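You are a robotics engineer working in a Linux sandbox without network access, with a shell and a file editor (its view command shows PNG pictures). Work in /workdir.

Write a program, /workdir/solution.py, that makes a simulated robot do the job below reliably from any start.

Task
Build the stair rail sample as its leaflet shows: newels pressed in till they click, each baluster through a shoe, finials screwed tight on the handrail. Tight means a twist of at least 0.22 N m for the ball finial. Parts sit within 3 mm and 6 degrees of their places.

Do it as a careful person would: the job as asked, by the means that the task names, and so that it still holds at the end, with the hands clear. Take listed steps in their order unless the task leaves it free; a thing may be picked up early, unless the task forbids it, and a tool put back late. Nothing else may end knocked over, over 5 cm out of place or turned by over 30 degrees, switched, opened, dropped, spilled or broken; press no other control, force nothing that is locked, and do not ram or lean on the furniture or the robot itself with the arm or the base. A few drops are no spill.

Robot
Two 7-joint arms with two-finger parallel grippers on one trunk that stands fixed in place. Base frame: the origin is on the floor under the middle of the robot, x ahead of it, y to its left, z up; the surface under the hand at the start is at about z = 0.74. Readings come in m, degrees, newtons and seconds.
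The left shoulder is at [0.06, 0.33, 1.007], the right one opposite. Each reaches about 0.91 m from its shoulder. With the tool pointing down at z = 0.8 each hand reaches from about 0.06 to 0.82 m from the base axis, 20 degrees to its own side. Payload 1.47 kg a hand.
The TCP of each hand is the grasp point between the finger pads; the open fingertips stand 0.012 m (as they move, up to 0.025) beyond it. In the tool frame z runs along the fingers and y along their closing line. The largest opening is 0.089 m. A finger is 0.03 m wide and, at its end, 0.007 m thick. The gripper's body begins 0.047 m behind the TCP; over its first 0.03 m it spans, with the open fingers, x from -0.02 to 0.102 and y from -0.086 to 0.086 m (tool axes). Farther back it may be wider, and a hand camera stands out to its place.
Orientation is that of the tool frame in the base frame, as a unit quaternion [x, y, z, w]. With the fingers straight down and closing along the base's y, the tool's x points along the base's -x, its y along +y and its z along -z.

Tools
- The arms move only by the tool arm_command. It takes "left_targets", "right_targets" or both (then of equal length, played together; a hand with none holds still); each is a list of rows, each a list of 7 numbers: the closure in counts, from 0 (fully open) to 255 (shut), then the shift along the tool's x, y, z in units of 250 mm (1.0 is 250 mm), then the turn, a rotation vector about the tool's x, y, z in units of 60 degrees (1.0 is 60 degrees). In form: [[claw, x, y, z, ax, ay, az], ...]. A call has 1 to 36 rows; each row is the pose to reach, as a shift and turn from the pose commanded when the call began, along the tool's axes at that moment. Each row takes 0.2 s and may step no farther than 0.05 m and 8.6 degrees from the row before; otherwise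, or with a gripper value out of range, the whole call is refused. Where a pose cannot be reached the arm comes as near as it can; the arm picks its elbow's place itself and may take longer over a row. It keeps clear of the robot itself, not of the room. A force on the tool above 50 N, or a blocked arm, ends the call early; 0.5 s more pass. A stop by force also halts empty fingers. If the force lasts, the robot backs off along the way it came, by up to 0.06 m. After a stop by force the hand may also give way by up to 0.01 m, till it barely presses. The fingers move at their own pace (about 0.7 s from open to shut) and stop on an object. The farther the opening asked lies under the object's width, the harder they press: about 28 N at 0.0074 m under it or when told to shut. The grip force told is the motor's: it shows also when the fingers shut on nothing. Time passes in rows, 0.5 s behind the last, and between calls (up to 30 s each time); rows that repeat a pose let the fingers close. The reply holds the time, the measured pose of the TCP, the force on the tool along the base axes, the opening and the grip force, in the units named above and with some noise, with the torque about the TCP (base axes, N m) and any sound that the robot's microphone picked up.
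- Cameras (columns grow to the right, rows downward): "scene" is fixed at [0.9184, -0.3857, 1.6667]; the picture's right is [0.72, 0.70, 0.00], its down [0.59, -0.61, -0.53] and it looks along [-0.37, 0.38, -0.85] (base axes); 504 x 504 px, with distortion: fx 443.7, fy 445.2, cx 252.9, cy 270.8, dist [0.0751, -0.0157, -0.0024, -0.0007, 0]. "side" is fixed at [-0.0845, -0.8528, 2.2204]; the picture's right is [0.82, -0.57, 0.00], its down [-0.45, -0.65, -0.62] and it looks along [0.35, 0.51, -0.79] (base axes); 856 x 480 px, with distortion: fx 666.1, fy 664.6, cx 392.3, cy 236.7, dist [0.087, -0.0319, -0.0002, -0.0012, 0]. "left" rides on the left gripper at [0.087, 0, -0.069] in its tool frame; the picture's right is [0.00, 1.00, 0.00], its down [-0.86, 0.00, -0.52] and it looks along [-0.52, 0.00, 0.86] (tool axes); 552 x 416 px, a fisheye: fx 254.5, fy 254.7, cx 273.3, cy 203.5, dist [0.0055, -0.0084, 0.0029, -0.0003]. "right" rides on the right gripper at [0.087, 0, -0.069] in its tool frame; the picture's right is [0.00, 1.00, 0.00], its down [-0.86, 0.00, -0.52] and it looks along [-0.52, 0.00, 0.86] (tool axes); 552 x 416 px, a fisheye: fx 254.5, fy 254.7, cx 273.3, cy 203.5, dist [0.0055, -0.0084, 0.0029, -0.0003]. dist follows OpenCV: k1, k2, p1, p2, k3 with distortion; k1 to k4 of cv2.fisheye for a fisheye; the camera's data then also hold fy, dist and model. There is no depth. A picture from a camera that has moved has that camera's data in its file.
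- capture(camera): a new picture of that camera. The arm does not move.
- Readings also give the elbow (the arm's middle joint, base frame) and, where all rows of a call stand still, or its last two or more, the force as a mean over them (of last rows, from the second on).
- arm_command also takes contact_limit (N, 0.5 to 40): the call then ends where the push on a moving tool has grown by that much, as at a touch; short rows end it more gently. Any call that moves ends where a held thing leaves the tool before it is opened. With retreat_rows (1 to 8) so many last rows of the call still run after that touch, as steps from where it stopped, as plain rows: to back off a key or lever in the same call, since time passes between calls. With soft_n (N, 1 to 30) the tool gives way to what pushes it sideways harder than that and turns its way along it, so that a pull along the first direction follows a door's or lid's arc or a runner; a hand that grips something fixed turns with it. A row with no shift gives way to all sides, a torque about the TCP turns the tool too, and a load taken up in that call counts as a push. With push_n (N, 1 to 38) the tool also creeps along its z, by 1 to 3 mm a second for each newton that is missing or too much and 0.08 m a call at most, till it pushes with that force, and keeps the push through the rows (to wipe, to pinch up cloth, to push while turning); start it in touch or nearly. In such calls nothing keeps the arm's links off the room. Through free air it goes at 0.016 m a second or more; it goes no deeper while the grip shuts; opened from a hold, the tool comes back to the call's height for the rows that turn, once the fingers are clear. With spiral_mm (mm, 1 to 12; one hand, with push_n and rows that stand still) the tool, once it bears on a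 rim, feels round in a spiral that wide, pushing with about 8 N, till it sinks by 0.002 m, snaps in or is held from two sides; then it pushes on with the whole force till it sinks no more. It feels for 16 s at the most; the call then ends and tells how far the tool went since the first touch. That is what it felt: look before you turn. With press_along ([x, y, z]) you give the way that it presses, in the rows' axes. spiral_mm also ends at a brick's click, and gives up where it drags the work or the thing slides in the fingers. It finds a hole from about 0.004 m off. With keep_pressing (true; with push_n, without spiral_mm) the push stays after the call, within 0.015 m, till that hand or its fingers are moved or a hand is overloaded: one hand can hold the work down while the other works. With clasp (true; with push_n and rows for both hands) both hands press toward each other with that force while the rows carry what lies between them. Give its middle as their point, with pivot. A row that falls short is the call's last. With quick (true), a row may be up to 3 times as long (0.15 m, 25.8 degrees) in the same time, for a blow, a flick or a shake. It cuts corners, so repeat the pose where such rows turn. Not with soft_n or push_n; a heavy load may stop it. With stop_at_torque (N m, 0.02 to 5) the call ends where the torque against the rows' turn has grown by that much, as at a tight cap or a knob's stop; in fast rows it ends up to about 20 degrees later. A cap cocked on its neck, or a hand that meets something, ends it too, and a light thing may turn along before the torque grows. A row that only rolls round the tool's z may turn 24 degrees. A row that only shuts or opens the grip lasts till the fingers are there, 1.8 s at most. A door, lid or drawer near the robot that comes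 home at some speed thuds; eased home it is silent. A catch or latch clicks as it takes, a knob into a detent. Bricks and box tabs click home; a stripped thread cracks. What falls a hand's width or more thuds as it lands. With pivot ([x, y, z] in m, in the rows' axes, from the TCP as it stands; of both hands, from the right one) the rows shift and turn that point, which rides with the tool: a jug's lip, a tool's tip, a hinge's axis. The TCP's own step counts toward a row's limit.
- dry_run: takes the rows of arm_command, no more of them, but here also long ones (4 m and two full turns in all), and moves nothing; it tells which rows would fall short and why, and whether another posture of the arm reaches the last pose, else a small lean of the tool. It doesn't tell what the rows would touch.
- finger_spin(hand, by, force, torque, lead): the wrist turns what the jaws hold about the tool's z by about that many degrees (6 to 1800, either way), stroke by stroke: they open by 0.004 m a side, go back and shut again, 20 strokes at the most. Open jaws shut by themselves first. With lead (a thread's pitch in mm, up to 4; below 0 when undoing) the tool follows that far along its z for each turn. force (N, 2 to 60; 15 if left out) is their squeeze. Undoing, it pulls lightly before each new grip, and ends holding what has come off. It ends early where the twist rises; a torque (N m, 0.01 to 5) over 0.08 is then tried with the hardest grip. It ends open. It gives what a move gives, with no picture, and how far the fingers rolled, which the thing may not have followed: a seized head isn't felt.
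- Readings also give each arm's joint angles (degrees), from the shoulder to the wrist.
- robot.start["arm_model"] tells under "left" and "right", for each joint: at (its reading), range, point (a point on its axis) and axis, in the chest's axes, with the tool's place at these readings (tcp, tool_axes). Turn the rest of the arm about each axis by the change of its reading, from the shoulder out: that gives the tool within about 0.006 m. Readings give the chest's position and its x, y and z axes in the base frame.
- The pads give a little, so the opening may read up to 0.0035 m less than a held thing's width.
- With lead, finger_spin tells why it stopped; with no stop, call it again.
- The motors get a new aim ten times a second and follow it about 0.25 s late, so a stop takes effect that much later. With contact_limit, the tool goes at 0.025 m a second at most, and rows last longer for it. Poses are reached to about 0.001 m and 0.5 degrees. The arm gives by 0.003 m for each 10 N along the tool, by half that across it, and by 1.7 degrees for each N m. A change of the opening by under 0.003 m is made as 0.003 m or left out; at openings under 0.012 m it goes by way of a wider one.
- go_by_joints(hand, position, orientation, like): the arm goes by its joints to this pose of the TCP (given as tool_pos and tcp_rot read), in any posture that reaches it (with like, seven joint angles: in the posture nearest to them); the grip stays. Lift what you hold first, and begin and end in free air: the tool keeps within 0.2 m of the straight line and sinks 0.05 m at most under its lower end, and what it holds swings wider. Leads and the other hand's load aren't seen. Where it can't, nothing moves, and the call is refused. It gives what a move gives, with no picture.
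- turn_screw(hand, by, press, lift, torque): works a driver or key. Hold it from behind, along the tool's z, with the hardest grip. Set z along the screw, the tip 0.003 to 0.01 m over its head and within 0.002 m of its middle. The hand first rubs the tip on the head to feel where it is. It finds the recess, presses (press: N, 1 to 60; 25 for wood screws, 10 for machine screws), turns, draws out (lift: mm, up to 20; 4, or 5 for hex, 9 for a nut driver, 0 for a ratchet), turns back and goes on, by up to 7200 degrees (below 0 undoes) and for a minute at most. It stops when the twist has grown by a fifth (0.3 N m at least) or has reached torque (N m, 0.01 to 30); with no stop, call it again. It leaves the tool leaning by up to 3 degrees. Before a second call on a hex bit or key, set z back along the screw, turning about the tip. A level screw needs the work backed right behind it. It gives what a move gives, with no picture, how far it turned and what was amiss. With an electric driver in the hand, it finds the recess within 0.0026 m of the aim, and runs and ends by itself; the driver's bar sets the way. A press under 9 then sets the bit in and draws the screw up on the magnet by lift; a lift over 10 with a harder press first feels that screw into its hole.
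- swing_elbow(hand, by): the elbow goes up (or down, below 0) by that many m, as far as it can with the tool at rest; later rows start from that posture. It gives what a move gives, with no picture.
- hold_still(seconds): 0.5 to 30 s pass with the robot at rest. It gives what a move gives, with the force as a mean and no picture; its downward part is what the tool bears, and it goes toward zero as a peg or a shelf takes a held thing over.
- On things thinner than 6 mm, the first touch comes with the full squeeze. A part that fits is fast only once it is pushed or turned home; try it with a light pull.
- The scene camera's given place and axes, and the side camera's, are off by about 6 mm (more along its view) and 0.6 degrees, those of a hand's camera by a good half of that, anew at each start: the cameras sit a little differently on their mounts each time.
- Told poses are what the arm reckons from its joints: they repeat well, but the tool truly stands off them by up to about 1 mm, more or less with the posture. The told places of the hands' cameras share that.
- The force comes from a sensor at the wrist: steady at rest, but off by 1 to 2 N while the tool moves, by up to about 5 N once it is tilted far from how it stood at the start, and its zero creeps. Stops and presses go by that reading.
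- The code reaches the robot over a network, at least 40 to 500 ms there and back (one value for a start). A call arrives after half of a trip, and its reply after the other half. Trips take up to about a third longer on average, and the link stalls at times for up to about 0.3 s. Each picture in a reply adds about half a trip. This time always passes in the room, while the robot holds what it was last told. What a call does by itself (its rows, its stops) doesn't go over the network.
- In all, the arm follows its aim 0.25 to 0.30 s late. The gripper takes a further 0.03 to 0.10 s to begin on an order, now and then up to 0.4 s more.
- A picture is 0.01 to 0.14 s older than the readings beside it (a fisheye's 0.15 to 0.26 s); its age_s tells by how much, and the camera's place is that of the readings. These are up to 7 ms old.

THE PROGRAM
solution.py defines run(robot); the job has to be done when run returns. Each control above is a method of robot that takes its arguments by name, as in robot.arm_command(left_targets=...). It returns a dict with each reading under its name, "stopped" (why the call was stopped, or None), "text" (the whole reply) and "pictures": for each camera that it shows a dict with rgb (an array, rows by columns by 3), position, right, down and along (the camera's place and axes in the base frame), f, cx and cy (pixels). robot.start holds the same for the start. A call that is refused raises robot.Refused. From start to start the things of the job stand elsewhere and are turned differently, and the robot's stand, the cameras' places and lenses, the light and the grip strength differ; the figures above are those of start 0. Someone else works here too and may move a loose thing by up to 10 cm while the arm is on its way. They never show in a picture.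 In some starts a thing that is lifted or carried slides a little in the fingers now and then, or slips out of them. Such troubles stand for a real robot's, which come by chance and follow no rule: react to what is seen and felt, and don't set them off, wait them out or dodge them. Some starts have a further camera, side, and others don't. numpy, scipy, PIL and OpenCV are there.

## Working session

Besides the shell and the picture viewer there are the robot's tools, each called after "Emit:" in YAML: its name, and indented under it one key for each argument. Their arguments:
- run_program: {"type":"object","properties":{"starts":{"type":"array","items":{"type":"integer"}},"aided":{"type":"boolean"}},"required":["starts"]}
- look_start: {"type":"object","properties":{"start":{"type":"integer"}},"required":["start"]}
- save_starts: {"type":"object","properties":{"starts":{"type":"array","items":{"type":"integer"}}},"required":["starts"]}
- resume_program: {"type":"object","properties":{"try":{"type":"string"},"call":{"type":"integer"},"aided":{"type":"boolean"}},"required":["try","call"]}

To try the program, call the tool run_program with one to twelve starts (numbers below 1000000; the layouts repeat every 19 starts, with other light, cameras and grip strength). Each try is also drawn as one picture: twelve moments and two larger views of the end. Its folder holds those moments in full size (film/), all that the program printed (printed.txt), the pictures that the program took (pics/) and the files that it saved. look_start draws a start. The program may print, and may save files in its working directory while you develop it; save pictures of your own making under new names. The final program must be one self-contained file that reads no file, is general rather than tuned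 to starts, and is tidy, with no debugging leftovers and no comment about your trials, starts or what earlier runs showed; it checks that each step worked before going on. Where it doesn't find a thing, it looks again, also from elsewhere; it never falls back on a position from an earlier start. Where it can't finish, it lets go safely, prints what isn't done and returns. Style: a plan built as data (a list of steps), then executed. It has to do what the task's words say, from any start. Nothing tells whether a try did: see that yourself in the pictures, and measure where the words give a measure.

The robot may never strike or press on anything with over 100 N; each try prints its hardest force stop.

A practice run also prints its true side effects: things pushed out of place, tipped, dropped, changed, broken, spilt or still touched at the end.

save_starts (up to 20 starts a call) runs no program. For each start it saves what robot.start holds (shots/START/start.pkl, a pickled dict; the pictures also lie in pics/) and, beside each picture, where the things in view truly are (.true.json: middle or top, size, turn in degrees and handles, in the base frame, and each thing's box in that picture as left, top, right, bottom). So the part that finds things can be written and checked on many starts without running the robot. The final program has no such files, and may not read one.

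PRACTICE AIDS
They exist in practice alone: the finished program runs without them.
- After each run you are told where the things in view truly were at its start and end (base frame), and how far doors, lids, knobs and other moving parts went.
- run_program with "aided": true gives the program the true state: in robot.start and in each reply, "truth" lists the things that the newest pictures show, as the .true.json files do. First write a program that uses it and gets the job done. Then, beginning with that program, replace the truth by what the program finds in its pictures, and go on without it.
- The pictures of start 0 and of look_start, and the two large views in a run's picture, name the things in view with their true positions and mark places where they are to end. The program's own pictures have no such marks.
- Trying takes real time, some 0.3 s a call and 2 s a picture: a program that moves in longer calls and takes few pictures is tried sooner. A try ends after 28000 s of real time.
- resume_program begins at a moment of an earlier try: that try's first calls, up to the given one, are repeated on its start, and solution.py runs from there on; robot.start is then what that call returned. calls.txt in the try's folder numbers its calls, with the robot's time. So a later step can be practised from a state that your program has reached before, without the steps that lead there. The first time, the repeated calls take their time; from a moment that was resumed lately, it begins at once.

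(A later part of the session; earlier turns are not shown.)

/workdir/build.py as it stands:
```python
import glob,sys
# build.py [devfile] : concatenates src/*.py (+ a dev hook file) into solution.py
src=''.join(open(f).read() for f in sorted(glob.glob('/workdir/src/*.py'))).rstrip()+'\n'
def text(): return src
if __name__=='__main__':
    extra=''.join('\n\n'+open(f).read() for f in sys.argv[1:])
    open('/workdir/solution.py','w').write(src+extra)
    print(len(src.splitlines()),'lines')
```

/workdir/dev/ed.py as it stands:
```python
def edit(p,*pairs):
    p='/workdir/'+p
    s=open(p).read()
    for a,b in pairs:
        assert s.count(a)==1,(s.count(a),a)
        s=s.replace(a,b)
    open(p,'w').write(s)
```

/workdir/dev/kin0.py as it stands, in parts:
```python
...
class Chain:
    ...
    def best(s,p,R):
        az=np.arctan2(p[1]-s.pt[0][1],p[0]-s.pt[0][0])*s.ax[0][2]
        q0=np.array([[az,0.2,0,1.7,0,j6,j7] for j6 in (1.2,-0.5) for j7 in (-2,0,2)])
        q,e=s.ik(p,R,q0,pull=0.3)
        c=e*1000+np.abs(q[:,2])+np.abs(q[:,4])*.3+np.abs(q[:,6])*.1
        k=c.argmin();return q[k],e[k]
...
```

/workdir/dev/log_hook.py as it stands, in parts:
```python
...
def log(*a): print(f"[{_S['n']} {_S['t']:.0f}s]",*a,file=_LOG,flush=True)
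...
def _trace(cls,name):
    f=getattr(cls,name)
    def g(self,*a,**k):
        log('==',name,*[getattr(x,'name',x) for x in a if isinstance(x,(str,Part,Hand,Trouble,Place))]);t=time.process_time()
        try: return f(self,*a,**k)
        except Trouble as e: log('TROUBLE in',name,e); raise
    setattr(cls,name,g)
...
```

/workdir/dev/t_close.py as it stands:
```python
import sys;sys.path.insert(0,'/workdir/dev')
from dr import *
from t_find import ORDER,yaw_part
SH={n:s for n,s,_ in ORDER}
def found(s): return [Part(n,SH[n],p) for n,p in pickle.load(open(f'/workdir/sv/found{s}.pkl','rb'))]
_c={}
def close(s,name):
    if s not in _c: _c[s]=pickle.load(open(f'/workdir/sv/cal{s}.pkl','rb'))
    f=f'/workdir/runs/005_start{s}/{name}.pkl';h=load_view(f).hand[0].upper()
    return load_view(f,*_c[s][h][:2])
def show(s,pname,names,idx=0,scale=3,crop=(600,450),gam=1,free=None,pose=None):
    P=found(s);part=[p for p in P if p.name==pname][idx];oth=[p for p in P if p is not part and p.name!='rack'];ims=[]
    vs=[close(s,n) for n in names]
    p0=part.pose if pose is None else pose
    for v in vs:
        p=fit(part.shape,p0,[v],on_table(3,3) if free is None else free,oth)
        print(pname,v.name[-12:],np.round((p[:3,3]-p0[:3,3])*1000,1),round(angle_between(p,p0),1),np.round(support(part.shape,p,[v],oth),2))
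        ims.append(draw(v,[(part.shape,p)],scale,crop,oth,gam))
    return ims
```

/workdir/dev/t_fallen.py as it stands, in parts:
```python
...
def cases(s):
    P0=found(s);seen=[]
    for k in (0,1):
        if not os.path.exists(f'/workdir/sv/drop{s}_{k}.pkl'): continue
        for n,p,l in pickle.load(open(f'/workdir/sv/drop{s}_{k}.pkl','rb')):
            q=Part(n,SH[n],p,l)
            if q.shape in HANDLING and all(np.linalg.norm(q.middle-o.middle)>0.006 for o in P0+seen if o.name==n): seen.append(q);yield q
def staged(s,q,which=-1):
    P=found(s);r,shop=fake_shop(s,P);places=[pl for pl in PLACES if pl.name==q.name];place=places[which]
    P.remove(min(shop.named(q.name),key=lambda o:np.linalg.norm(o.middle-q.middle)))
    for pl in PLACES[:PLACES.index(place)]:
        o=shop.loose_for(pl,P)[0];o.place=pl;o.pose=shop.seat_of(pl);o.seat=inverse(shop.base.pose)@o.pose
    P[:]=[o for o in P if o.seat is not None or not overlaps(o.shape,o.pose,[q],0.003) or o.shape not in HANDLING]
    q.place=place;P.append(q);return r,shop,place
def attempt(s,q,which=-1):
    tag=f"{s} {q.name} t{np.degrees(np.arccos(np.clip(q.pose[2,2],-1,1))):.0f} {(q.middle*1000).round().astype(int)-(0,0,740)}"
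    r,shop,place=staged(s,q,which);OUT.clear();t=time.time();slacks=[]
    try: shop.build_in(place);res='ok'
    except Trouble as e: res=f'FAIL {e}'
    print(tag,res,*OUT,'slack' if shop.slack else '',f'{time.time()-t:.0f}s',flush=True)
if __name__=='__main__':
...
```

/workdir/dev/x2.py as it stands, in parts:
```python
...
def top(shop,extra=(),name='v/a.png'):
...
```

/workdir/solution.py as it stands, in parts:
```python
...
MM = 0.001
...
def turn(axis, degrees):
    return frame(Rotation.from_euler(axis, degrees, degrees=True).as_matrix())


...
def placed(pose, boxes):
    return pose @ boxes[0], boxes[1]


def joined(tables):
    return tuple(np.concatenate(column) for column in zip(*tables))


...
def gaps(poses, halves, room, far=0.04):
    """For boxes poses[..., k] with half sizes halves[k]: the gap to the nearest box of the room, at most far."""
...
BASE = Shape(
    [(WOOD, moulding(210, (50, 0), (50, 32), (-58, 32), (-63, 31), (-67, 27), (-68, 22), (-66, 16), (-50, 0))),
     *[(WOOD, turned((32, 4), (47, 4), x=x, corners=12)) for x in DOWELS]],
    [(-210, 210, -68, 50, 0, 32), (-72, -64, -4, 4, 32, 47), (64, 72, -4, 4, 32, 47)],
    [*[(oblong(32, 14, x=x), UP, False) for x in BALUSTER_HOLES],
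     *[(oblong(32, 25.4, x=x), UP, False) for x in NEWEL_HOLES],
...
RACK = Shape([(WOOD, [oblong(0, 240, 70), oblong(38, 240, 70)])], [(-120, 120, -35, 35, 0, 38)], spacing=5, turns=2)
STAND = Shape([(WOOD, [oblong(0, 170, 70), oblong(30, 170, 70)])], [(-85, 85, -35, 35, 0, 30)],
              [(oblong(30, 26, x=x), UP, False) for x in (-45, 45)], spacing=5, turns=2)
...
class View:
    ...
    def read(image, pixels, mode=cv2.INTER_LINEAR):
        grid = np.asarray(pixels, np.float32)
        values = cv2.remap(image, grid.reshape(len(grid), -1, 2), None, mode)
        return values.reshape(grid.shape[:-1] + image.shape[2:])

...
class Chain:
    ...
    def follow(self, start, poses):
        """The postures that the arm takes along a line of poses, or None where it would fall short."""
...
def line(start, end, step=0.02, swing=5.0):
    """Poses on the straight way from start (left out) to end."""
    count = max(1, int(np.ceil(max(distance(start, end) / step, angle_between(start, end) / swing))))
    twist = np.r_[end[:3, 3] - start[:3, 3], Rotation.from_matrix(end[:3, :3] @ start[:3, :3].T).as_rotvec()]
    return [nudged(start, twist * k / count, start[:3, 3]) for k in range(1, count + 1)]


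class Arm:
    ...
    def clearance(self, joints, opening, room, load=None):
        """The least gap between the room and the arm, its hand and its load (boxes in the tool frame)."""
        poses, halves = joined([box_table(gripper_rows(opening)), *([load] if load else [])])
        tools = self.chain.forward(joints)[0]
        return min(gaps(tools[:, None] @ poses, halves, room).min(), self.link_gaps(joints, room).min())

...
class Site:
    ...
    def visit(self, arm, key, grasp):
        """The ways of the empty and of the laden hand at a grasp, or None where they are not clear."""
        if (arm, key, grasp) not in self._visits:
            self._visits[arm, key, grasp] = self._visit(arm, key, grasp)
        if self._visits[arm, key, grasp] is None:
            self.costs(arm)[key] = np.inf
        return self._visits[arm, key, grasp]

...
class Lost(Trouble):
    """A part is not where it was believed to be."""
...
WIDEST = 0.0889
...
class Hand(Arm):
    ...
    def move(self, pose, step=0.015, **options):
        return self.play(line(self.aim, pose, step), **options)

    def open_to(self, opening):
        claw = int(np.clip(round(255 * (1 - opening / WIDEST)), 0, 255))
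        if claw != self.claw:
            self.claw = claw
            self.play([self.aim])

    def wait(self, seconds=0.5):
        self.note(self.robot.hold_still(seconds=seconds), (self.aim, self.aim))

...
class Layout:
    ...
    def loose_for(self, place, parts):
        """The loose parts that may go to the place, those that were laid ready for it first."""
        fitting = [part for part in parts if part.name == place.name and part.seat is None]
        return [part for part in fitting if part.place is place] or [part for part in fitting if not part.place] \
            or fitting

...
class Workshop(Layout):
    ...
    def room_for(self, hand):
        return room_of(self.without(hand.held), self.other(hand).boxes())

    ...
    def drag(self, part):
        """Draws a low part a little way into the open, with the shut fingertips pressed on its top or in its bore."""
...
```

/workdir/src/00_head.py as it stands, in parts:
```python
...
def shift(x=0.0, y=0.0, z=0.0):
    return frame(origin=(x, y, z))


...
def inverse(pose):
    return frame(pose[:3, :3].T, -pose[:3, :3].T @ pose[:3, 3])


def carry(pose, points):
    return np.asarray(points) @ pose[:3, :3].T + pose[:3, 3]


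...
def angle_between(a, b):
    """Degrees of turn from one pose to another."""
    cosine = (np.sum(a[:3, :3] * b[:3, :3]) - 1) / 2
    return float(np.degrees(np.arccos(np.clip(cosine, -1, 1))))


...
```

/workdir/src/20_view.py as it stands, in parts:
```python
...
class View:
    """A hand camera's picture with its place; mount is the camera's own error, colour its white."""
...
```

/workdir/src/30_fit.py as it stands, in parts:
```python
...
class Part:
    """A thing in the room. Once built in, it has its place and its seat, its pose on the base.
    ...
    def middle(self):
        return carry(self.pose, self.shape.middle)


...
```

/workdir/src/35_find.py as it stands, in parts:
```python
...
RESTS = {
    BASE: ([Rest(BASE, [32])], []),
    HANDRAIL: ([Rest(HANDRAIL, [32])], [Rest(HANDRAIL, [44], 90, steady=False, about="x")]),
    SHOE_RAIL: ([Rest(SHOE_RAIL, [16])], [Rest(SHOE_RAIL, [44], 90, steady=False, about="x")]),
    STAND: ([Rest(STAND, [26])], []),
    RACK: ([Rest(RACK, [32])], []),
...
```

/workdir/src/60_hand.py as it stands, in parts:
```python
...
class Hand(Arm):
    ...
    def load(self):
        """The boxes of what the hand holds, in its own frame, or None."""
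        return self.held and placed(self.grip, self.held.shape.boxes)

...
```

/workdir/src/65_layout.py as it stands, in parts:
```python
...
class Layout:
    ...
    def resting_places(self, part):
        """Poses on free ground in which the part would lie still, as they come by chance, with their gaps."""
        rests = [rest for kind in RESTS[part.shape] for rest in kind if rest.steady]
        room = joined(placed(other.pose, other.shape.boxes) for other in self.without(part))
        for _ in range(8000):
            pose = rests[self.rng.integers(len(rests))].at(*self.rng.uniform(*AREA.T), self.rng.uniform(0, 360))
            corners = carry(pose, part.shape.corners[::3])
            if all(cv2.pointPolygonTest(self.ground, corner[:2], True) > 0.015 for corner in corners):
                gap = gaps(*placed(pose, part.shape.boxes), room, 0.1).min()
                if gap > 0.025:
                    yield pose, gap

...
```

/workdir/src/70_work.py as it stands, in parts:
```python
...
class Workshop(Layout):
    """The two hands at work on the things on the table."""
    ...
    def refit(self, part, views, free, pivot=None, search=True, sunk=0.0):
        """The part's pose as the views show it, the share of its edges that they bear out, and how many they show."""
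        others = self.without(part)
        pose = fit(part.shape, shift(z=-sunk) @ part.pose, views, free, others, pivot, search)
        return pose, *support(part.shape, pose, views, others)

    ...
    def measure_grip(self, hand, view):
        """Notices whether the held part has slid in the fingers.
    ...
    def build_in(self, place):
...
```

```bash
cd /workdir; export OMP_NUM_THREADS=1 OPENBLAS_NUM_THREADS=1; cat dev/rv.py | head -30; cat > dev/t_slide.py <<'E'
import sys,glob,pickle,collections,types;sys.path.insert(0,'/workdir/dev')
from t_close import *
def loadv(f):
    d=pickle.load(open(f,'rb'));pic=dict(d['pic']);pic['rgb']=cv2.imdecode(pic['rgb'],1)
    v=View(pic,d['tool'],d['opening'],d['mount'],d['colour']);P=[]
    for name,pose,seat,held in d['parts']:
        p=Part(name,SH[name],pose);p.seat=seat;p.held=held;P.append(p)
    return d,v,P
if __name__=='__main__':
  D=collections.defaultdict(list)
  for s in sys.argv[1:]:
   for f in sorted(glob.glob(f'/workdir/runs/015_start{s}/v*.pkl')):
    d=pickle.load(open(f,'rb'))
    if not any(h and 'baluster' not in n for n,_,_,h in d['parts']): continue
    d,v,P=loadv(f);part=[p for p in P if p.held][0];p0=part.pose
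    shop=Workshop.__new__(Workshop);shop.parts=P;out=[]
    for up in (0,0.008,0.014) if 'newel' in part.name or part.name=='handrail' else (0,0.006):
        hand=types.SimpleNamespace(held=part,tool=v.tool,grip=inverse(v.tool)@shift(z=up)@p0)
        hint=shop.measure_grip(hand,v);e=(part.pose[:3,3]-p0[:3,3])*1000
        D[part.name,up].append(np.linalg.norm(e))
  for k in sorted(D): print(k,np.sort(D[k]).round(1))
E
(python3 dev/t_slide.py 38 39 40 41 42 43 > v/s1.txt 2>&1 &); python3 dev/t_slide.py 44 45 46 47 48 49 > v/s2.txt 2>&1; sleep 10; cat v/s1.txt v/s2.txt
```

```text
# views saved by log_hook
import sys;sys.path.insert(0,'/workdir/dev')
from dr import *
SH={n:x for n,x,_ in KIT}
def rv(run,s,n):
    d=pickle.load(open(f'/workdir/runs/{run:03d}_start{s}/v{n:04d}.pkl','rb'));pic=dict(d['pic']);pic['rgb']=cv2.imdecode(pic['rgb'],1)
    v=View(pic,d['tool'],d['opening'],d['mount'],d['colour']);v.d=d;v.parts=[];v.held=None
    for name,pose,seat,held in d['parts']:
        p=Part(name,SH[name],pose);p.seat=seat;v.parts.append(p)
        if held: v.held=p
    return v
def nums(run,s): return sorted(int(f[-8:-4]) for f in glob.glob(f'/workdir/runs/{run:03d}_start{s}/v0*.pkl')+glob.glob(f'/workdir/runs/{run:03d}_start{s}/v1*.pkl'))
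def over(v,parts=None,scale=2,box=None,gam=0.6,dots=True):
    im=cv2.resize((255*(np.clip(v.rgb[...,::-1],0,255)/255)**gam).astype(np.uint8),None,fx=scale,fy=scale,interpolation=cv2.INTER_CUBIC)
    for p in (v.parts if parts is None else parts) if dots else []:
        o=Outline(p.shape,p.pose,v,[q for q in v.parts if q is not p],3)
        for q,k in zip(o.pixels,o.kind if o.count else []): cv2.circle(im,tuple(np.round(((q+.5)*scale-.5)*4).astype(int)),4,COL[k],-1,cv2.LINE_AA,2)
    if box: x0,y0,x1,y1=[int(k*scale) for k in box];im=im[y0:y1,x0:x1]
    return im
if __name__=='__main__':
    # rv.py scale box|- dots run:start:n ...
    sc=float(sys.argv[1]);box=None if sys.argv[2]=='-' else tuple(map(int,sys.argv[2].split(',')));ims=[]
    for a in sys.argv[4:]:
        v=rv(*map(int,a.split(':')))
        for dots in {'0':[False],'1':[True],'2':[False,True]}[sys.argv[3]]:
            im=np.ascontiguousarray(over(v,None,sc,box,dots=dots));cv2.putText(im,a,(3,14),0,0.5,(0,0,255),1);ims.append(im)
    sheet(ims,max(1,min(len(ims),1900//ims[0].shape[1])))
('finial', 0) [0.2 0.2 0.2 0.3 0.3 0.3 0.3 0.3 0.4 0.4 0.4 0.5 0.5 0.5 0.6 0.6 0.6 0.6 0.7 0.7 0.8 0.9 1. ]
('finial', 0.006) [0.2 0.2 0.3 0.3 0.5 0.5 0.6 0.7 0.8 0.8 0.9 1.1 1.3 1.4 1.9 1.9 2.4 2.8 2.8 3.2 3.3 3.5 4.3]
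('handrail', 0) [0.1 0.1 0.1 0.1 0.1]
('handrail', 0.008) [0.1 0.1 0.1 0.1 0.2]
('handrail', 0.014) [0.1 0.1 0.1 0.1 0.2]
('oak newel', 0) [0.1 0.3 0.5 1.9 2.2]
('oak newel', 0.008) [0.1 0.3 0.5 1.8 2.3]
('oak newel', 0.014) [0.1 0.3 0.5 1.9 2.3]
('oak skirt', 0) [0.3 0.3 0.5 0.6 3. ]
('oak skirt', 0.006) [0.3 0.3 0.6 0.7 3.1]
('shoe', 0) [0.1 0.1 0.1 0.1 0.1 0.2 0.2 0.2 0.2 0.2 0.2 0.2 0.2 0.2 0.2 0.2 0.3 0.5 0.5 0.5 2.1 2.3 2.3 2.9 4.1]
('shoe', 0.006) [0.1 0.1 0.2 0.2 0.2 0.2 0.3 0.3 0.3 0.4 0.5 0.6 0.6 0.8 0.8 0.9 1.1 1.2 1.2 2.3 2.7 2.8 3.5 3.7 4. ]
('shoe rail', 0) [0.1 0.1 0.1 0.1 0.1 0.2]
('shoe rail', 0.006) [0.1 0.1 0.2 0.2 0.3 0.3]
('white newel', 0) [0.1 0.2 0.4 0.4 0.4]
('white newel', 0.008) [0.1 0.3 0.4 0.5 0.5]
('white newel', 0.014) [ 0.3  0.4  0.5  0.5 14. ]
('white skirt', 0) [0.3 0.3 0.4 0.7 0.9]
('white skirt', 0.006) [0.3 0.9 1.1 1.4 1.5]
('finial', 0) [0.2 0.2 0.2 0.2 0.3 0.3 0.3 0.3 0.3 0.4 0.4 0.4 0.4 0.4 0.4 0.4 0.5 0.5 0.6 0.6 0.6 0.6 0.6 0.7 0.8]
('finial', 0.006) [0.2 0.4 0.4 0.4 0.4 0.5 0.6 0.7 0.7 0.8 0.9 0.9 1.1 1.1 1.1 1.5 1.5 1.6 1.7 1.7 2.2 2.4 3.4 3.9 4.2]
('handrail', 0) [0.1 0.1 0.1 0.1 0.2 0.2]
('handrail', 0.008) [0.  0.1 0.1 0.2 0.2 0.2]
('handrail', 0.014) [0.1 0.1 0.1 0.2 0.2 0.2]
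('oak newel', 0) [0.3 0.3 0.6 1.4 4.1 4.7]
('oak newel', 0.008) [ 0.3  0.5  0.5  4.3  4.7 11.5]
('oak newel', 0.014) [ 0.3  0.6  0.6  4.2  4.7 11.9]
('oak skirt', 0) [0.1 0.3 0.3 0.4 0.4 0.6 2.6]
('oak skirt', 0.006) [0.1 0.3 0.4 0.6 1.6 1.8 2.3]
('shoe', 0) [0.1 0.1 0.1 0.1 0.1 0.1 0.1 0.2 0.2 0.2 0.2 0.2 0.3 0.3 0.3 0.4 0.4 0.4 0.4 0.5 0.6 0.7 0.8 0.9 1.5]
('shoe', 0.006) [0.  0.1 0.1 0.1 0.3 0.3 0.4 0.5 0.5 0.6 0.6 0.7 0.8 1.  1.  1.1 1.3 1.3 1.4 1.4 1.5 1.5 1.9 2.9 3.1]
('shoe rail', 0) [0.1 0.1 0.1 0.2 0.2 0.2]
('shoe rail', 0.006) [0.2 0.2 0.2 0.3 0.6 0.6]
('white newel', 0) [0.  0.1 0.1 0.2 0.2 0.3]
('white newel', 0.008) [0.  0.2 0.2 0.3 2.  7.5]
('white newel', 0.014) [ 0.   0.2  0.2  0.3  0.3 14.3]
('white skirt', 0) [0.1 0.2 0.3 0.3 0.6 0.8]
('white skirt', 0.006) [0.6 0.7 0.7 1.1 1.1 2.6]
```

```bash
cd /workdir; export OMP_NUM_THREADS=1 OPENBLAS_NUM_THREADS=1; cat > /tmp/t.py <<'E'
import sys;sys.path.insert(0,'/workdir/dev')
from t_slide import *
for s in sys.argv[1:]:
   for f in sorted(glob.glob(f'/workdir/runs/015_start{s}/v*.pkl')):
    d=pickle.load(open(f,'rb'))
    if not any(h and n.split()[-1] in('shoe','skirt','newel') for n,_,_,h in d['parts']): continue
    d,v,P=loadv(f);part=[p for p in P if p.held][0];p0=part.pose
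    shop=Workshop.__new__(Workshop);shop.parts=P;out=[];R=[]
    shop.refit=lambda *a,**k:R.append(Workshop.refit(shop,*a,**k)) or R[-1]
    hand=types.SimpleNamespace(held=part,tool=v.tool,grip=inverse(v.tool)@p0)
    hint=shop.measure_grip(hand,v);e=(part.pose[:3,3]-p0[:3,3])*1000
    if np.linalg.norm(e)>1.4:
        m=carry(p0,part.shape.middle);t=min(d['truth'],key=lambda t:np.linalg.norm(m-t['centre']))
        print(s,f[-8:-4],part.name,'truth-believed',((t['centre']-m)*1000).round(1),t['tilt'],'|',*[f"{((carry(r[0],part.shape.middle)-m)*1000).round(1)} {angle_between(r[0],p0):.1f}d {r[1]:.2f}" for r in R])
E
(python3 /tmp/t.py 38 39 40 41 42 43 > v/s1.txt 2>&1 &); python3 /tmp/t.py 44 45 46 47 48 49 > v/s2.txt 2>&1; sleep 5; cat v/s1.txt v/s2.txt
```

```text
38 0132 shoe truth-believed [ 0.1  1.8 -4.1] 1 | [ 1.2 -0.2 -1.9] 0.6d 0.45 [ 0.6  0.  -3.4] 1.1d 0.51 [ 0.2 -0.  -3.7] 1.0d 0.52
38 0172 shoe truth-believed [ 0.3 -1.4 -3.8] 1 | [ 0.  -1.5 -1.7] 0.4d 0.28 [ 0.  -0.9 -3. ] 2.7d 0.33 [ 0.  -0.6 -3.3] 3.0d 0.34
39 0182 shoe truth-believed [-0.6  1.2 -2.5] 0 | [ 0.1 -0.  -2. ] 0.1d 0.44 [-0.5 -0.  -2.8] 0.2d 0.46 [-0.7 -0.  -2.9] 0.1d 0.45
39 0510 oak skirt truth-believed [-0.9 -0.7 -2.7] 5 | [-0.6  0.1 -2.6] 3.3d 0.55 [-0.8  0.1 -2.5] 4.2d 0.56 [-1.1  0.1 -2.6] 4.2d 0.54
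41 0088 shoe truth-believed [ 0.3 -0.1 -2.7] 1 | [ 0.2  0.5 -1.7] 0.9d 0.44 [ 0.1 -0.1 -2.8] 3.4d 0.55 [ 0.1 -0.1 -3. ] 3.4d 0.54
41 0130 shoe truth-believed [ 1.3 -0.2 -4.6] 0 | [ 0.8 -0.1 -2.4] 0.5d 0.36 [ 0.1 -0.  -3.9] 0.8d 0.46 [-0.1 -0.  -4.1] 0.6d 0.46
42 0352 oak newel truth-believed [ 1.2 -0.8  1.6] 0 | [ 0.8 -0.  -0.4] 0.7d 0.56 [-0.5  0.1  0.6] 0.6d 0.53 [ 1.  -0.  -0.5] 0.8d 0.57
43 0358 oak newel truth-believed [ 0.2 -0.8  0.4] 0 | [-0.2 -0.1 -0.6] 0.8d 0.52 [-0.3 -0.1 -0.8] 0.9d 0.52 [ 6.7  0.3 -3.4] 4.8d 0.46
44 0352 oak newel truth-believed [ 4.3 -2.  -1. ] 6 | [ 2.  -0.7 -0.3] 1.0d 0.20 [ 4.  -0.6  0. ] 3.9d 0.29 [-5.8  0.3 -7.4] 0.8d 0.10
47 0132 shoe truth-believed [ 0.9  2.  -2.5] 0 | [ 0.4  0.  -1.5] 0.1d 0.43 [ 0.   0.  -1.9] 0.5d 0.45 [-0.2  0.1 -2. ] 0.5d 0.45
47 0372 oak newel truth-believed [ 0.4  2.7 -5.9] 0 | [ 0.3 -0.1 -0.6] 0.6d 0.34 [-0.4 -0.1 -4.7] 0.1d 0.54 [-0.4 -0.1 -4.8] 0.1d 0.54
48 0379 oak newel truth-believed [-0.1 -1.  -0.9] 3 | [-1.5  0.2 -0.2] 0.0d 0.26 [0.2 0.1 0.1] 1.9d 0.25 [ -2.9   0.1 -12.2] 1.8d 0.07
49 0481 oak skirt truth-believed [ 0.6  0.9 -2.4] 4 | [-0.  -0.  -2.6] 3.0d 0.54 [-0.1 -0.  -2.5] 3.9d 0.51 [-0.2 -0.  -2.6] 3.9d 0.51
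```

```bash
cd /workdir; export OMP_NUM_THREADS=1 OPENBLAS_NUM_THREADS=1; cat > /tmp/t.py <<'E'
import sys;sys.path.insert(0,'/workdir/dev')
from t_fallen import *
_rs=Workshop.roomiest_step;ST=[]
Workshop.roomiest_step=lambda s,p:ST.append(_rs(s,p)) or ST[-1]
def attempt2(s,q):
    tag=f"{s} {q.name} t{np.degrees(np.arccos(np.clip(q.pose[2,2],-1,1))):.0f} {(q.middle*1000).round().astype(int)-(0,0,740)}"
    r,shop,place=staged(s,q);OUT.clear();t=time.time()
    for k in range(3):
        try: shop.build_in(place);res='ok';break
        except Trouble as e:
            res=f'FAIL {e}';dragged=any(np.linalg.norm(h.tool[:2,3]-q.middle[:2])<0.05 for h in shop.hands);OUT.append(f'drag {dragged} {(ST[-1]*1000).round()}')
            if dragged: q.pose=shift(*ST[-1]*0.8)@q.pose
    print(tag,res,*OUT,'slack' if shop.slack else '',f'{time.time()-t:.0f}s',flush=True)
for a in sys.argv[1:]:
    s,name,tilt=a.split(':');name=name.replace('_',' ')
    for q in [q for q in cases(int(s)) if q.name==name and (not tilt or abs(np.degrees(np.arccos(np.clip(q.pose[2,2],-1,1)))-int(tilt))<3)][:1]: attempt2(int(s),q)
E
(python3 /tmp/t.py 16:shoe:114 16:shoe:180 2:shoe:114 9:handrail: 11:handrail: 5:shoe_rail: > v/s1.txt 2>&1 &); python3 /tmp/t.py 8:finial: 7:shoe:114 8:shoe:180 12:shoe:180 4:shoe_rail: > v/s2.txt 2>&1; sleep 5; cat v/s1.txt v/s2.txt
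```

```text
Traceback (most recent call last):
  File "/tmp/t.py", line 16, in <module>
    for q in [q for q in cases(int(s)) if q.name==name and (not tilt or abs(np.degrees(np.arccos(np.clip(q.pose[2,2],-1,1)))-int(tilt))<3)][:1]: attempt2(int(s),q)
                                                                                                                                                 ~~~~~~~~^^^^^^^^^^
  File "/tmp/t.py", line 9, in attempt2
    try: shop.build_in(place);res='ok';break
         ~~~~~~~~~~~~~^^^^^^^
  File "/workdir/src/70_work.py", line 318, in build_in
    self.drag(part)
    ~~~~~~~~~^^^^^^
  File "/workdir/src/70_work.py", line 264, in drag
    hand.open_to(0)
    ~~~~~~~~~~~~^^^
  File "/workdir/src/60_hand.py", line 82, in open_to
    self.play([self.aim])
    ~~~~~~~~~^^^^^^^^^^^^
  File "/workdir/src/60_hand.py", line 70, in play
    self.note(self.robot.arm_command(**{self.name + "_targets": rows.tolist()}, **options), (self.aim, some[-1]))
              ~~~~~~~~~~~~~~~~~~~~~~^^^^^^^^^^^^^^^^^^^^^^^^^^^^^^^^^^^^^^^^^^^^^^^^^^^^^^
  File "/workdir/dev/t_route.py", line 26, in arm_command
    if rows[-1,0]==255: s.w[h]=CUR[0].width-.001
                               ~~~^^^
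IndexError: list index out of range
```

```bash
cd /workdir; export OMP_NUM_THREADS=1 OPENBLAS_NUM_THREADS=1; sed -i 's/if rows\[-1,0\]==255: s.w\[h\]=CUR\[0\].width-.001/if rows[-1,0]==255 and any(x.way_out or x.held for x in s.shop.hands if x.name==h) and CUR: s.w[h]=CUR[0].width-.001/' dev/t_route.py; pkill -f /tmp/t.py; cp /tmp/t.py dev/t_fallen2.py
(timeout 1500 python3 dev/t_fallen2.py  9:handrail: 11:handrail: 5:shoe_rail: 16:shoe:114 16:shoe:180 2:shoe:114 > v/s1.txt 2>&1 &); timeout 560 python3 dev/t_fallen2.py 4:shoe_rail: 8:finial: 7:shoe:114 8:shoe:180 12:shoe:180  > v/s2.txt 2>&1; sleep 5; cat v/s1.txt v/s2.txt
```

```text
9 handrail t0 [416  84  20] ok NO-handrail 0s NO-handrail 0s drag True [-24. -19.   0.]  3s
11 handrail t0 [338  54  20] ok NO-handrail 0s NO-handrail 0s drag True [-30.   3.   0.]  5s
5 shoe rail t0 [ 560 -157    8] ok NO-shoe rail 7s NO-shoe rail 7s drag True [30. -4.  0.]  17s
16 shoe t114 [ 658 -431   14] ok ssh*:r-9,65(2.1 29s)  32s
16 shoe t180 [ 371 -326   11] ok ssh*:l45,-21(2.0 47s) ssh*:l44,-30(1.5 10s)  60s
2 shoe t114 [ 560 -568   14] ok ssh*:r39,-35(1.8 13s)  15s
4 shoe rail t90 [675  -5  23] FAIL the shoe rail cannot be brought to its place as it lay NO-shoe rail 0s NO-shoe rail 0s drag True [-30.   3.   0.] NO-shoe rail 0s NO-shoe rail 0s drag True [ -7. -29.   0.] NO-shoe rail 0s NO-shoe rail 0s drag True [ 2. 30.  0.] slack 0s
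8 finial t88 [662 179  17] FAIL the finial cannot be brought to its place as it lay NO-finial 2s NO-finial 2s drag False [30. -1.  0.] NO-finial 2s NO-finial 2s drag False [30. -1.  0.] NO-finial 2s NO-finial 2s drag False [30.  3.  0.] slack 14s
7 shoe t114 [ 621 -371   14] ok ssh*:r44,-30(1.6 10s)  12s
8 shoe t180 [ 868 -374   11] FAIL the shoe cannot be brought to its place as it lay NO-shoe 80s NO-shoe 80s drag False [ 13. -27.   0.] NO-shoe 71s NO-shoe 68s drag False [ 6. 29.  0.] NO-shoe 57s NO-shoe 75s drag False [ -3. -30.   0.] slack 434s
```

```bash
cd /workdir; export OMP_NUM_THREADS=1 OPENBLAS_NUM_THREADS=1; cat > /tmp/t.py <<'E'
import sys;sys.path.insert(0,'/workdir/dev')
from t_fallen import *
q=[q for q in cases(8) if q.name=='finial' and abs(q.middle[0]-.662)<.005][0];r,shop,place=staged(8,q)
im=top(shop);c=(650-q.middle[1]*900,950-q.middle[0]*900);im=im[int(c[1])-150:int(c[1])+200,int(c[0])-250:int(c[0])+250]
cv2.imwrite('/workdir/v/a.png',cv2.resize(im,None,fx=2,fy=2))
E
python3 /tmp/t.py
```

```text
(no output)
```

View /workdir/v/a.png

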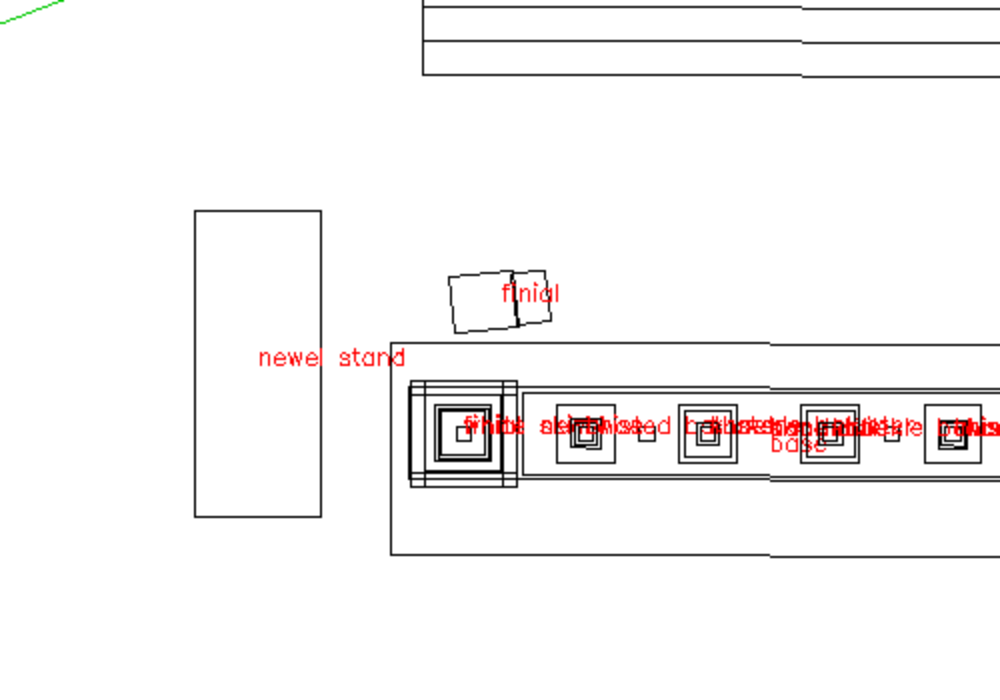

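```bash
cd /workdir; export OMP_NUM_THREADS=1 OPENBLAS_NUM_THREADS=1; python3 - <<'E'
import json,glob
B={}
for s in range(19):
    T=json.load(open(glob.glob(f'/workdir/shots/{s}/pics/*scene*.true.json')[0]))['things'];B[s]=[t for t in T if 'base' in t['name']][0]['centre'][:2]
open('dev/inject_hook.py','w').write('''# dev only: lets parts fall on purpose during a whole build, to try the recoveries
_BASES=%r
# (name, which take of that name, raise mm, tilt, roll) or (name, 'crowd')
_CASES={12:[('shoe',1,20,80,0),('twisted baluster',0,40,0,50)],13:[('shoe rail','crowd'),('handrail',0,25,0,65)],14:[('shoe rail',0,25,0,65),('white skirt',0,120,60,0)],
 15:[('handrail','crowd'),('shoe',2,150,40,0)],16:[('knuckle baluster',1,40,0,50),('oak newel',0,80,30,0)],17:[('shoe',0,100,70,0),('finial',3,100,0,0)],18:[('handrail',0,25,0,-65),('shoe',3,60,80,0)],
 0:[('twisted baluster',1,40,40,0),('white newel',0,100,0,30)],1:[('oak skirt','crowd'),('shoe',1,200,0,40)],2:[('finial',0,120,0,0),('knuckle baluster',0,100,0,0)],
 3:[('shoe','crowd'),('oak skirt',0,100,0,60)],4:[('shoe rail',0,150,0,-50),('finial',2,40,0,0)]}
_N=Counter();_TODO=[]
_take0=Workshop.take
def _take1(s,hand,part,visit):
    _take0(s,hand,part,visit);k=_N[part.name];_N[part.name]+=1
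    for case in [c for c in _TODO if c[:2]==(part.name,k)]:
        _TODO.remove(case);_,_,up,tilt,roll=case;room=s.room_for(hand);best=None
        for share,extra,sign in itertools.product((1,0.8,0.5,0),(0,0.02,0.05),(1,-1)):
            a=shift(z=up*MM+extra)@hand.aim;b=a@turn('y',tilt*share*sign)@turn('x',roll*share*sign)
            poses=line(hand.aim,a)+line(a,b)+line(b,shift(z=0.03)@b);path=hand.chain.follow(hand.joints,poses)
            if path is not None and hand.clearance(path,hand.opening,room,hand.load)>0.003: best=a,b;break
        if not best: log('INJECT impossible',case);return
        hand.move(best[0]);hand.move(best[1]);hand.held=None;hand.open_to(min(WIDEST,visit.width+0.025));hand.wait(1.5);hand.move(shift(z=0.03)@hand.aim)
        hand.robot.capture(camera='scene');log('INJECT',case,share,*[(t['centre'],t['tilt']) for t in _S['truth'] or [] if t['name'].split()[-1]==part.name.split()[-1]])
        raise Lost(part,'was let fall')
Workshop.take=_take1
_build0=Workshop.build_in
def _build1(s,place):
    if (place.name,'crowd') in _TODO:
        _TODO.remove((place.name,'crowd'));part=s.loose_for(place,s.parts)[0]
        fixed=[p for p in s.parts if p.shape in (BASE,RACK,STAND)];room=joined(placed(p.pose,p.shape.boxes) for p in fixed)
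        steps=[carry(turn('z',yaw),(d,0,0)) for d in np.arange(0.005,0.16,0.002) for yaw in range(0,360,10)]
        step=next((v for v in steps if gaps(*placed(shift(*v)@part.pose,part.shape.boxes),room).min()<0.001),None)
        if step is not None:
            s.roomiest_step=lambda p:step*1.1;s.drag(part);del s.roomiest_step;log('INJECT crowd',part.name,step*1000);raise Lost(part,'was crowded')
    _build0(s,place)
Workshop.build_in=_build1
_trace(Workshop,'drag')
_run1=_run
def _run(robot):
    b=[t for t in robot.start['truth'] if 'base' in t['name']][0]['centre'][:2]
    _TODO[:]=_CASES.get(min(_BASES,key=lambda k:np.linalg.norm(np.array(_BASES[k])-b)),[]);log('CASES',_TODO);_run1(robot)
'''%B)
E
python3 build.py dev/log_hook.py dev/inject_hook.py; python3 -c "
import os;os.chdir('/tmp');exec(open('/workdir/solution.py').read())"; (python3 dev/t_route.py 3 10 > v/r1.txt 2>&1 &) ; python3 dev/t_route.py 0 13 15 > v/r2.txt 2>&1; cat v/r1.txt v/r2.txt
```

```text
2029 lines
3 sim 743 cpu 98 ffi*:l-33,55(2.6) ffi*:l12,12(2.4 35s) ffi*:r43,-45(2.9 10s)
0 sim 747 cpu 74 ssh*:r50,10A30(4.4) ffi*:l-18,70(2.9) ffi*:l43,-45(4.5)
13 sim 772 cpu 86 ffi*:l-2,-2(2.5 27s) ffi*:l-28,60(3.3) ffi*:l-33,55(3.0) NO-white newel 1s wne*:l25,25(2.5)
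15 sim 749 cpu 131 ffi*:l2,2(1.6 51s) ffi*:l-23,65(2.8 13s) ffi*:r-28,60(2.6 13s)
```

```bash
cd /workdir; export OMP_NUM_THREADS=1 OPENBLAS_NUM_THREADS=1; python3 - <<'E'
import sys;sys.path.insert(0,'dev')
from ed import edit
edit('src/65_layout.py',('''        rests = [rest for kind in RESTS[part.shape] for rest in kind if rest.steady]
''','''        is_upset = part.pose[2, 2] < 0.7
        rests = [rest for kind in RESTS[part.shape] for rest in kind if rest.steady and (rest.heights or is_upset)]
'''))
E
python3 build.py dev/log_hook.py dev/inject_hook.py; python3 dev/t_route.py 0; cp -r src bak/src_1900
```

```text
2030 lines
0 sim 741 cpu 68 ssh*:r50,50A30(4.8) ffi*:l-18,70(2.9) ffi*:l43,-45(4.5)
```

```bash
cd /workdir; ls; ls runs | tail -20; cat dev/inject_hook.py; wc -l src/*.py solution.py
```

```text
bak
build.py
dev
log.txt
mont.py
pics
runs
shots
solution.py
src
start0
sv
tr.py
up.py
v
014_start16
014_start17
014_start2
014_start4
014_start5
014_start7
014_start8
014_start9
015_start38
015_start39
015_start40
015_start41
015_start42
015_start43
015_start44
015_start45
015_start46
015_start47
015_start48
015_start49
# dev only: lets parts fall on purpose during a whole build, to try the recoveries
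_BASES={0: [0.557, 0.087], 1: [0.551, 0.058], 2: [0.564, -0.032], 3: [0.503, 0.081], 4: [0.518, -0.021], 5: [0.464, -0.095], 6: [0.448, 0.057], 7: [0.516, -0.02], 8: [0.579, 0.03], 9: [0.504, 0.094], 10: [0.51, 0.005], 11: [0.436, 0.091], 12: [0.58, 0.142], 13: [0.577, 0.083], 14: [0.471, -0.027], 15: [0.465, -0.003], 16: [0.528, -0.033], 17: [0.476, 0.039], 18: [0.473, 0.07]}
# (name, which take of that name, raise mm, tilt, roll) or (name, 'crowd')
_CASES={12:[('shoe',1,20,80,0),('twisted baluster',0,40,0,50)],13:[('shoe rail','crowd'),('handrail',0,25,0,65)],14:[('shoe rail',0,25,0,65),('white skirt',0,120,60,0)],
 15:[('handrail','crowd'),('shoe',2,150,40,0)],16:[('knuckle baluster',1,40,0,50),('oak newel',0,80,30,0)],17:[('shoe',0,100,70,0),('finial',3,100,0,0)],18:[('handrail',0,25,0,-65),('shoe',3,60,80,0)],
 0:[('twisted baluster',1,40,40,0),('white newel',0,100,0,30)],1:[('oak skirt','crowd'),('shoe',1,200,0,40)],2:[('finial',0,120,0,0),('knuckle baluster',0,100,0,0)],
 3:[('shoe','crowd'),('oak skirt',0,100,0,60)],4:[('shoe rail',0,150,0,-50),('finial',2,40,0,0)]}
_N=Counter();_TODO=[]
_take0=Workshop.take
def _take1(s,hand,part,visit):
    _take0(s,hand,part,visit);k=_N[part.name];_N[part.name]+=1
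    for case in [c for c in _TODO if c[:2]==(part.name,k)]:
        _TODO.remove(case);_,_,up,tilt,roll=case;room=s.room_for(hand);best=None
        for share,extra,sign in itertools.product((1,0.8,0.5,0),(0,0.02,0.05),(1,-1)):
            a=shift(z=up*MM+extra)@hand.aim;b=a@turn('y',tilt*share*sign)@turn('x',roll*share*sign)
            poses=line(hand.aim,a)+line(a,b)+line(b,shift(z=0.03)@b);path=hand.chain.follow(hand.joints,poses)
            if path is not None and hand.clearance(path,hand.opening,room,hand.load)>0.003: best=a,b;break
        if not best: log('INJECT impossible',case);return
        hand.move(best[0]);hand.move(best[1]);hand.held=None;hand.open_to(min(WIDEST,visit.width+0.025));hand.wait(1.5);hand.move(shift(z=0.03)@hand.aim)
        hand.robot.capture(camera='scene');log('INJECT',case,share,*[(t['centre'],t['tilt']) for t in _S['truth'] or [] if t['name'].split()[-1]==part.name.split()[-1]])
        raise Lost(part,'was let fall')
Workshop.take=_take1
_build0=Workshop.build_in
def _build1(s,place):
    if (place.name,'crowd') in _TODO:
        _TODO.remove((place.name,'crowd'));part=s.loose_for(place,s.parts)[0]
        fixed=[p for p in s.parts if p.shape in (BASE,RACK,STAND)];room=joined(placed(p.pose,p.shape.boxes) for p in fixed)
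        steps=[carry(turn('z',yaw),(d,0,0)) for d in np.arange(0.005,0.16,0.002) for yaw in range(0,360,10)]
        step=next((v for v in steps if gaps(*placed(shift(*v)@part.pose,part.shape.boxes),room).min()<0.001),None)
        if step is not None:
            s.roomiest_step=lambda p:step*1.1;s.drag(part);del s.roomiest_step;log('INJECT crowd',part.name,step*1000);raise Lost(part,'was crowded')
    _build0(s,place)
Workshop.build_in=_build1
_trace(Workshop,'drag')
_run1=_run
def _run(robot):
    b=[t for t in robot.start['truth'] if 'base' in t['name']][0]['centre'][:2]
    _TODO[:]=_CASES.get(min(_BASES,key=lambda k:np.linalg.norm(np.array(_BASES[k])-b)),[]);log('CASES',_TODO);_run1(robot)
   127 src/00_head.py
   223 src/10_shapes.py
   158 src/20_view.py
   178 src/30_fit.py
   210 src/35_find.py
    92 src/40_chain.py
    87 src/45_arm.py
   227 src/50_plan.py
   141 src/60_hand.py
   155 src/65_layout.py
   432 src/70_work.py
  2143 solution.py
  4173 total
```

```bash
cd /workdir; python3 build.py dev/log_hook.py dev/inject_hook.py; python3 -c "import ast;ast.parse(open('solution.py').read());print('ok')"
```

```text
2030 lines
ok
```

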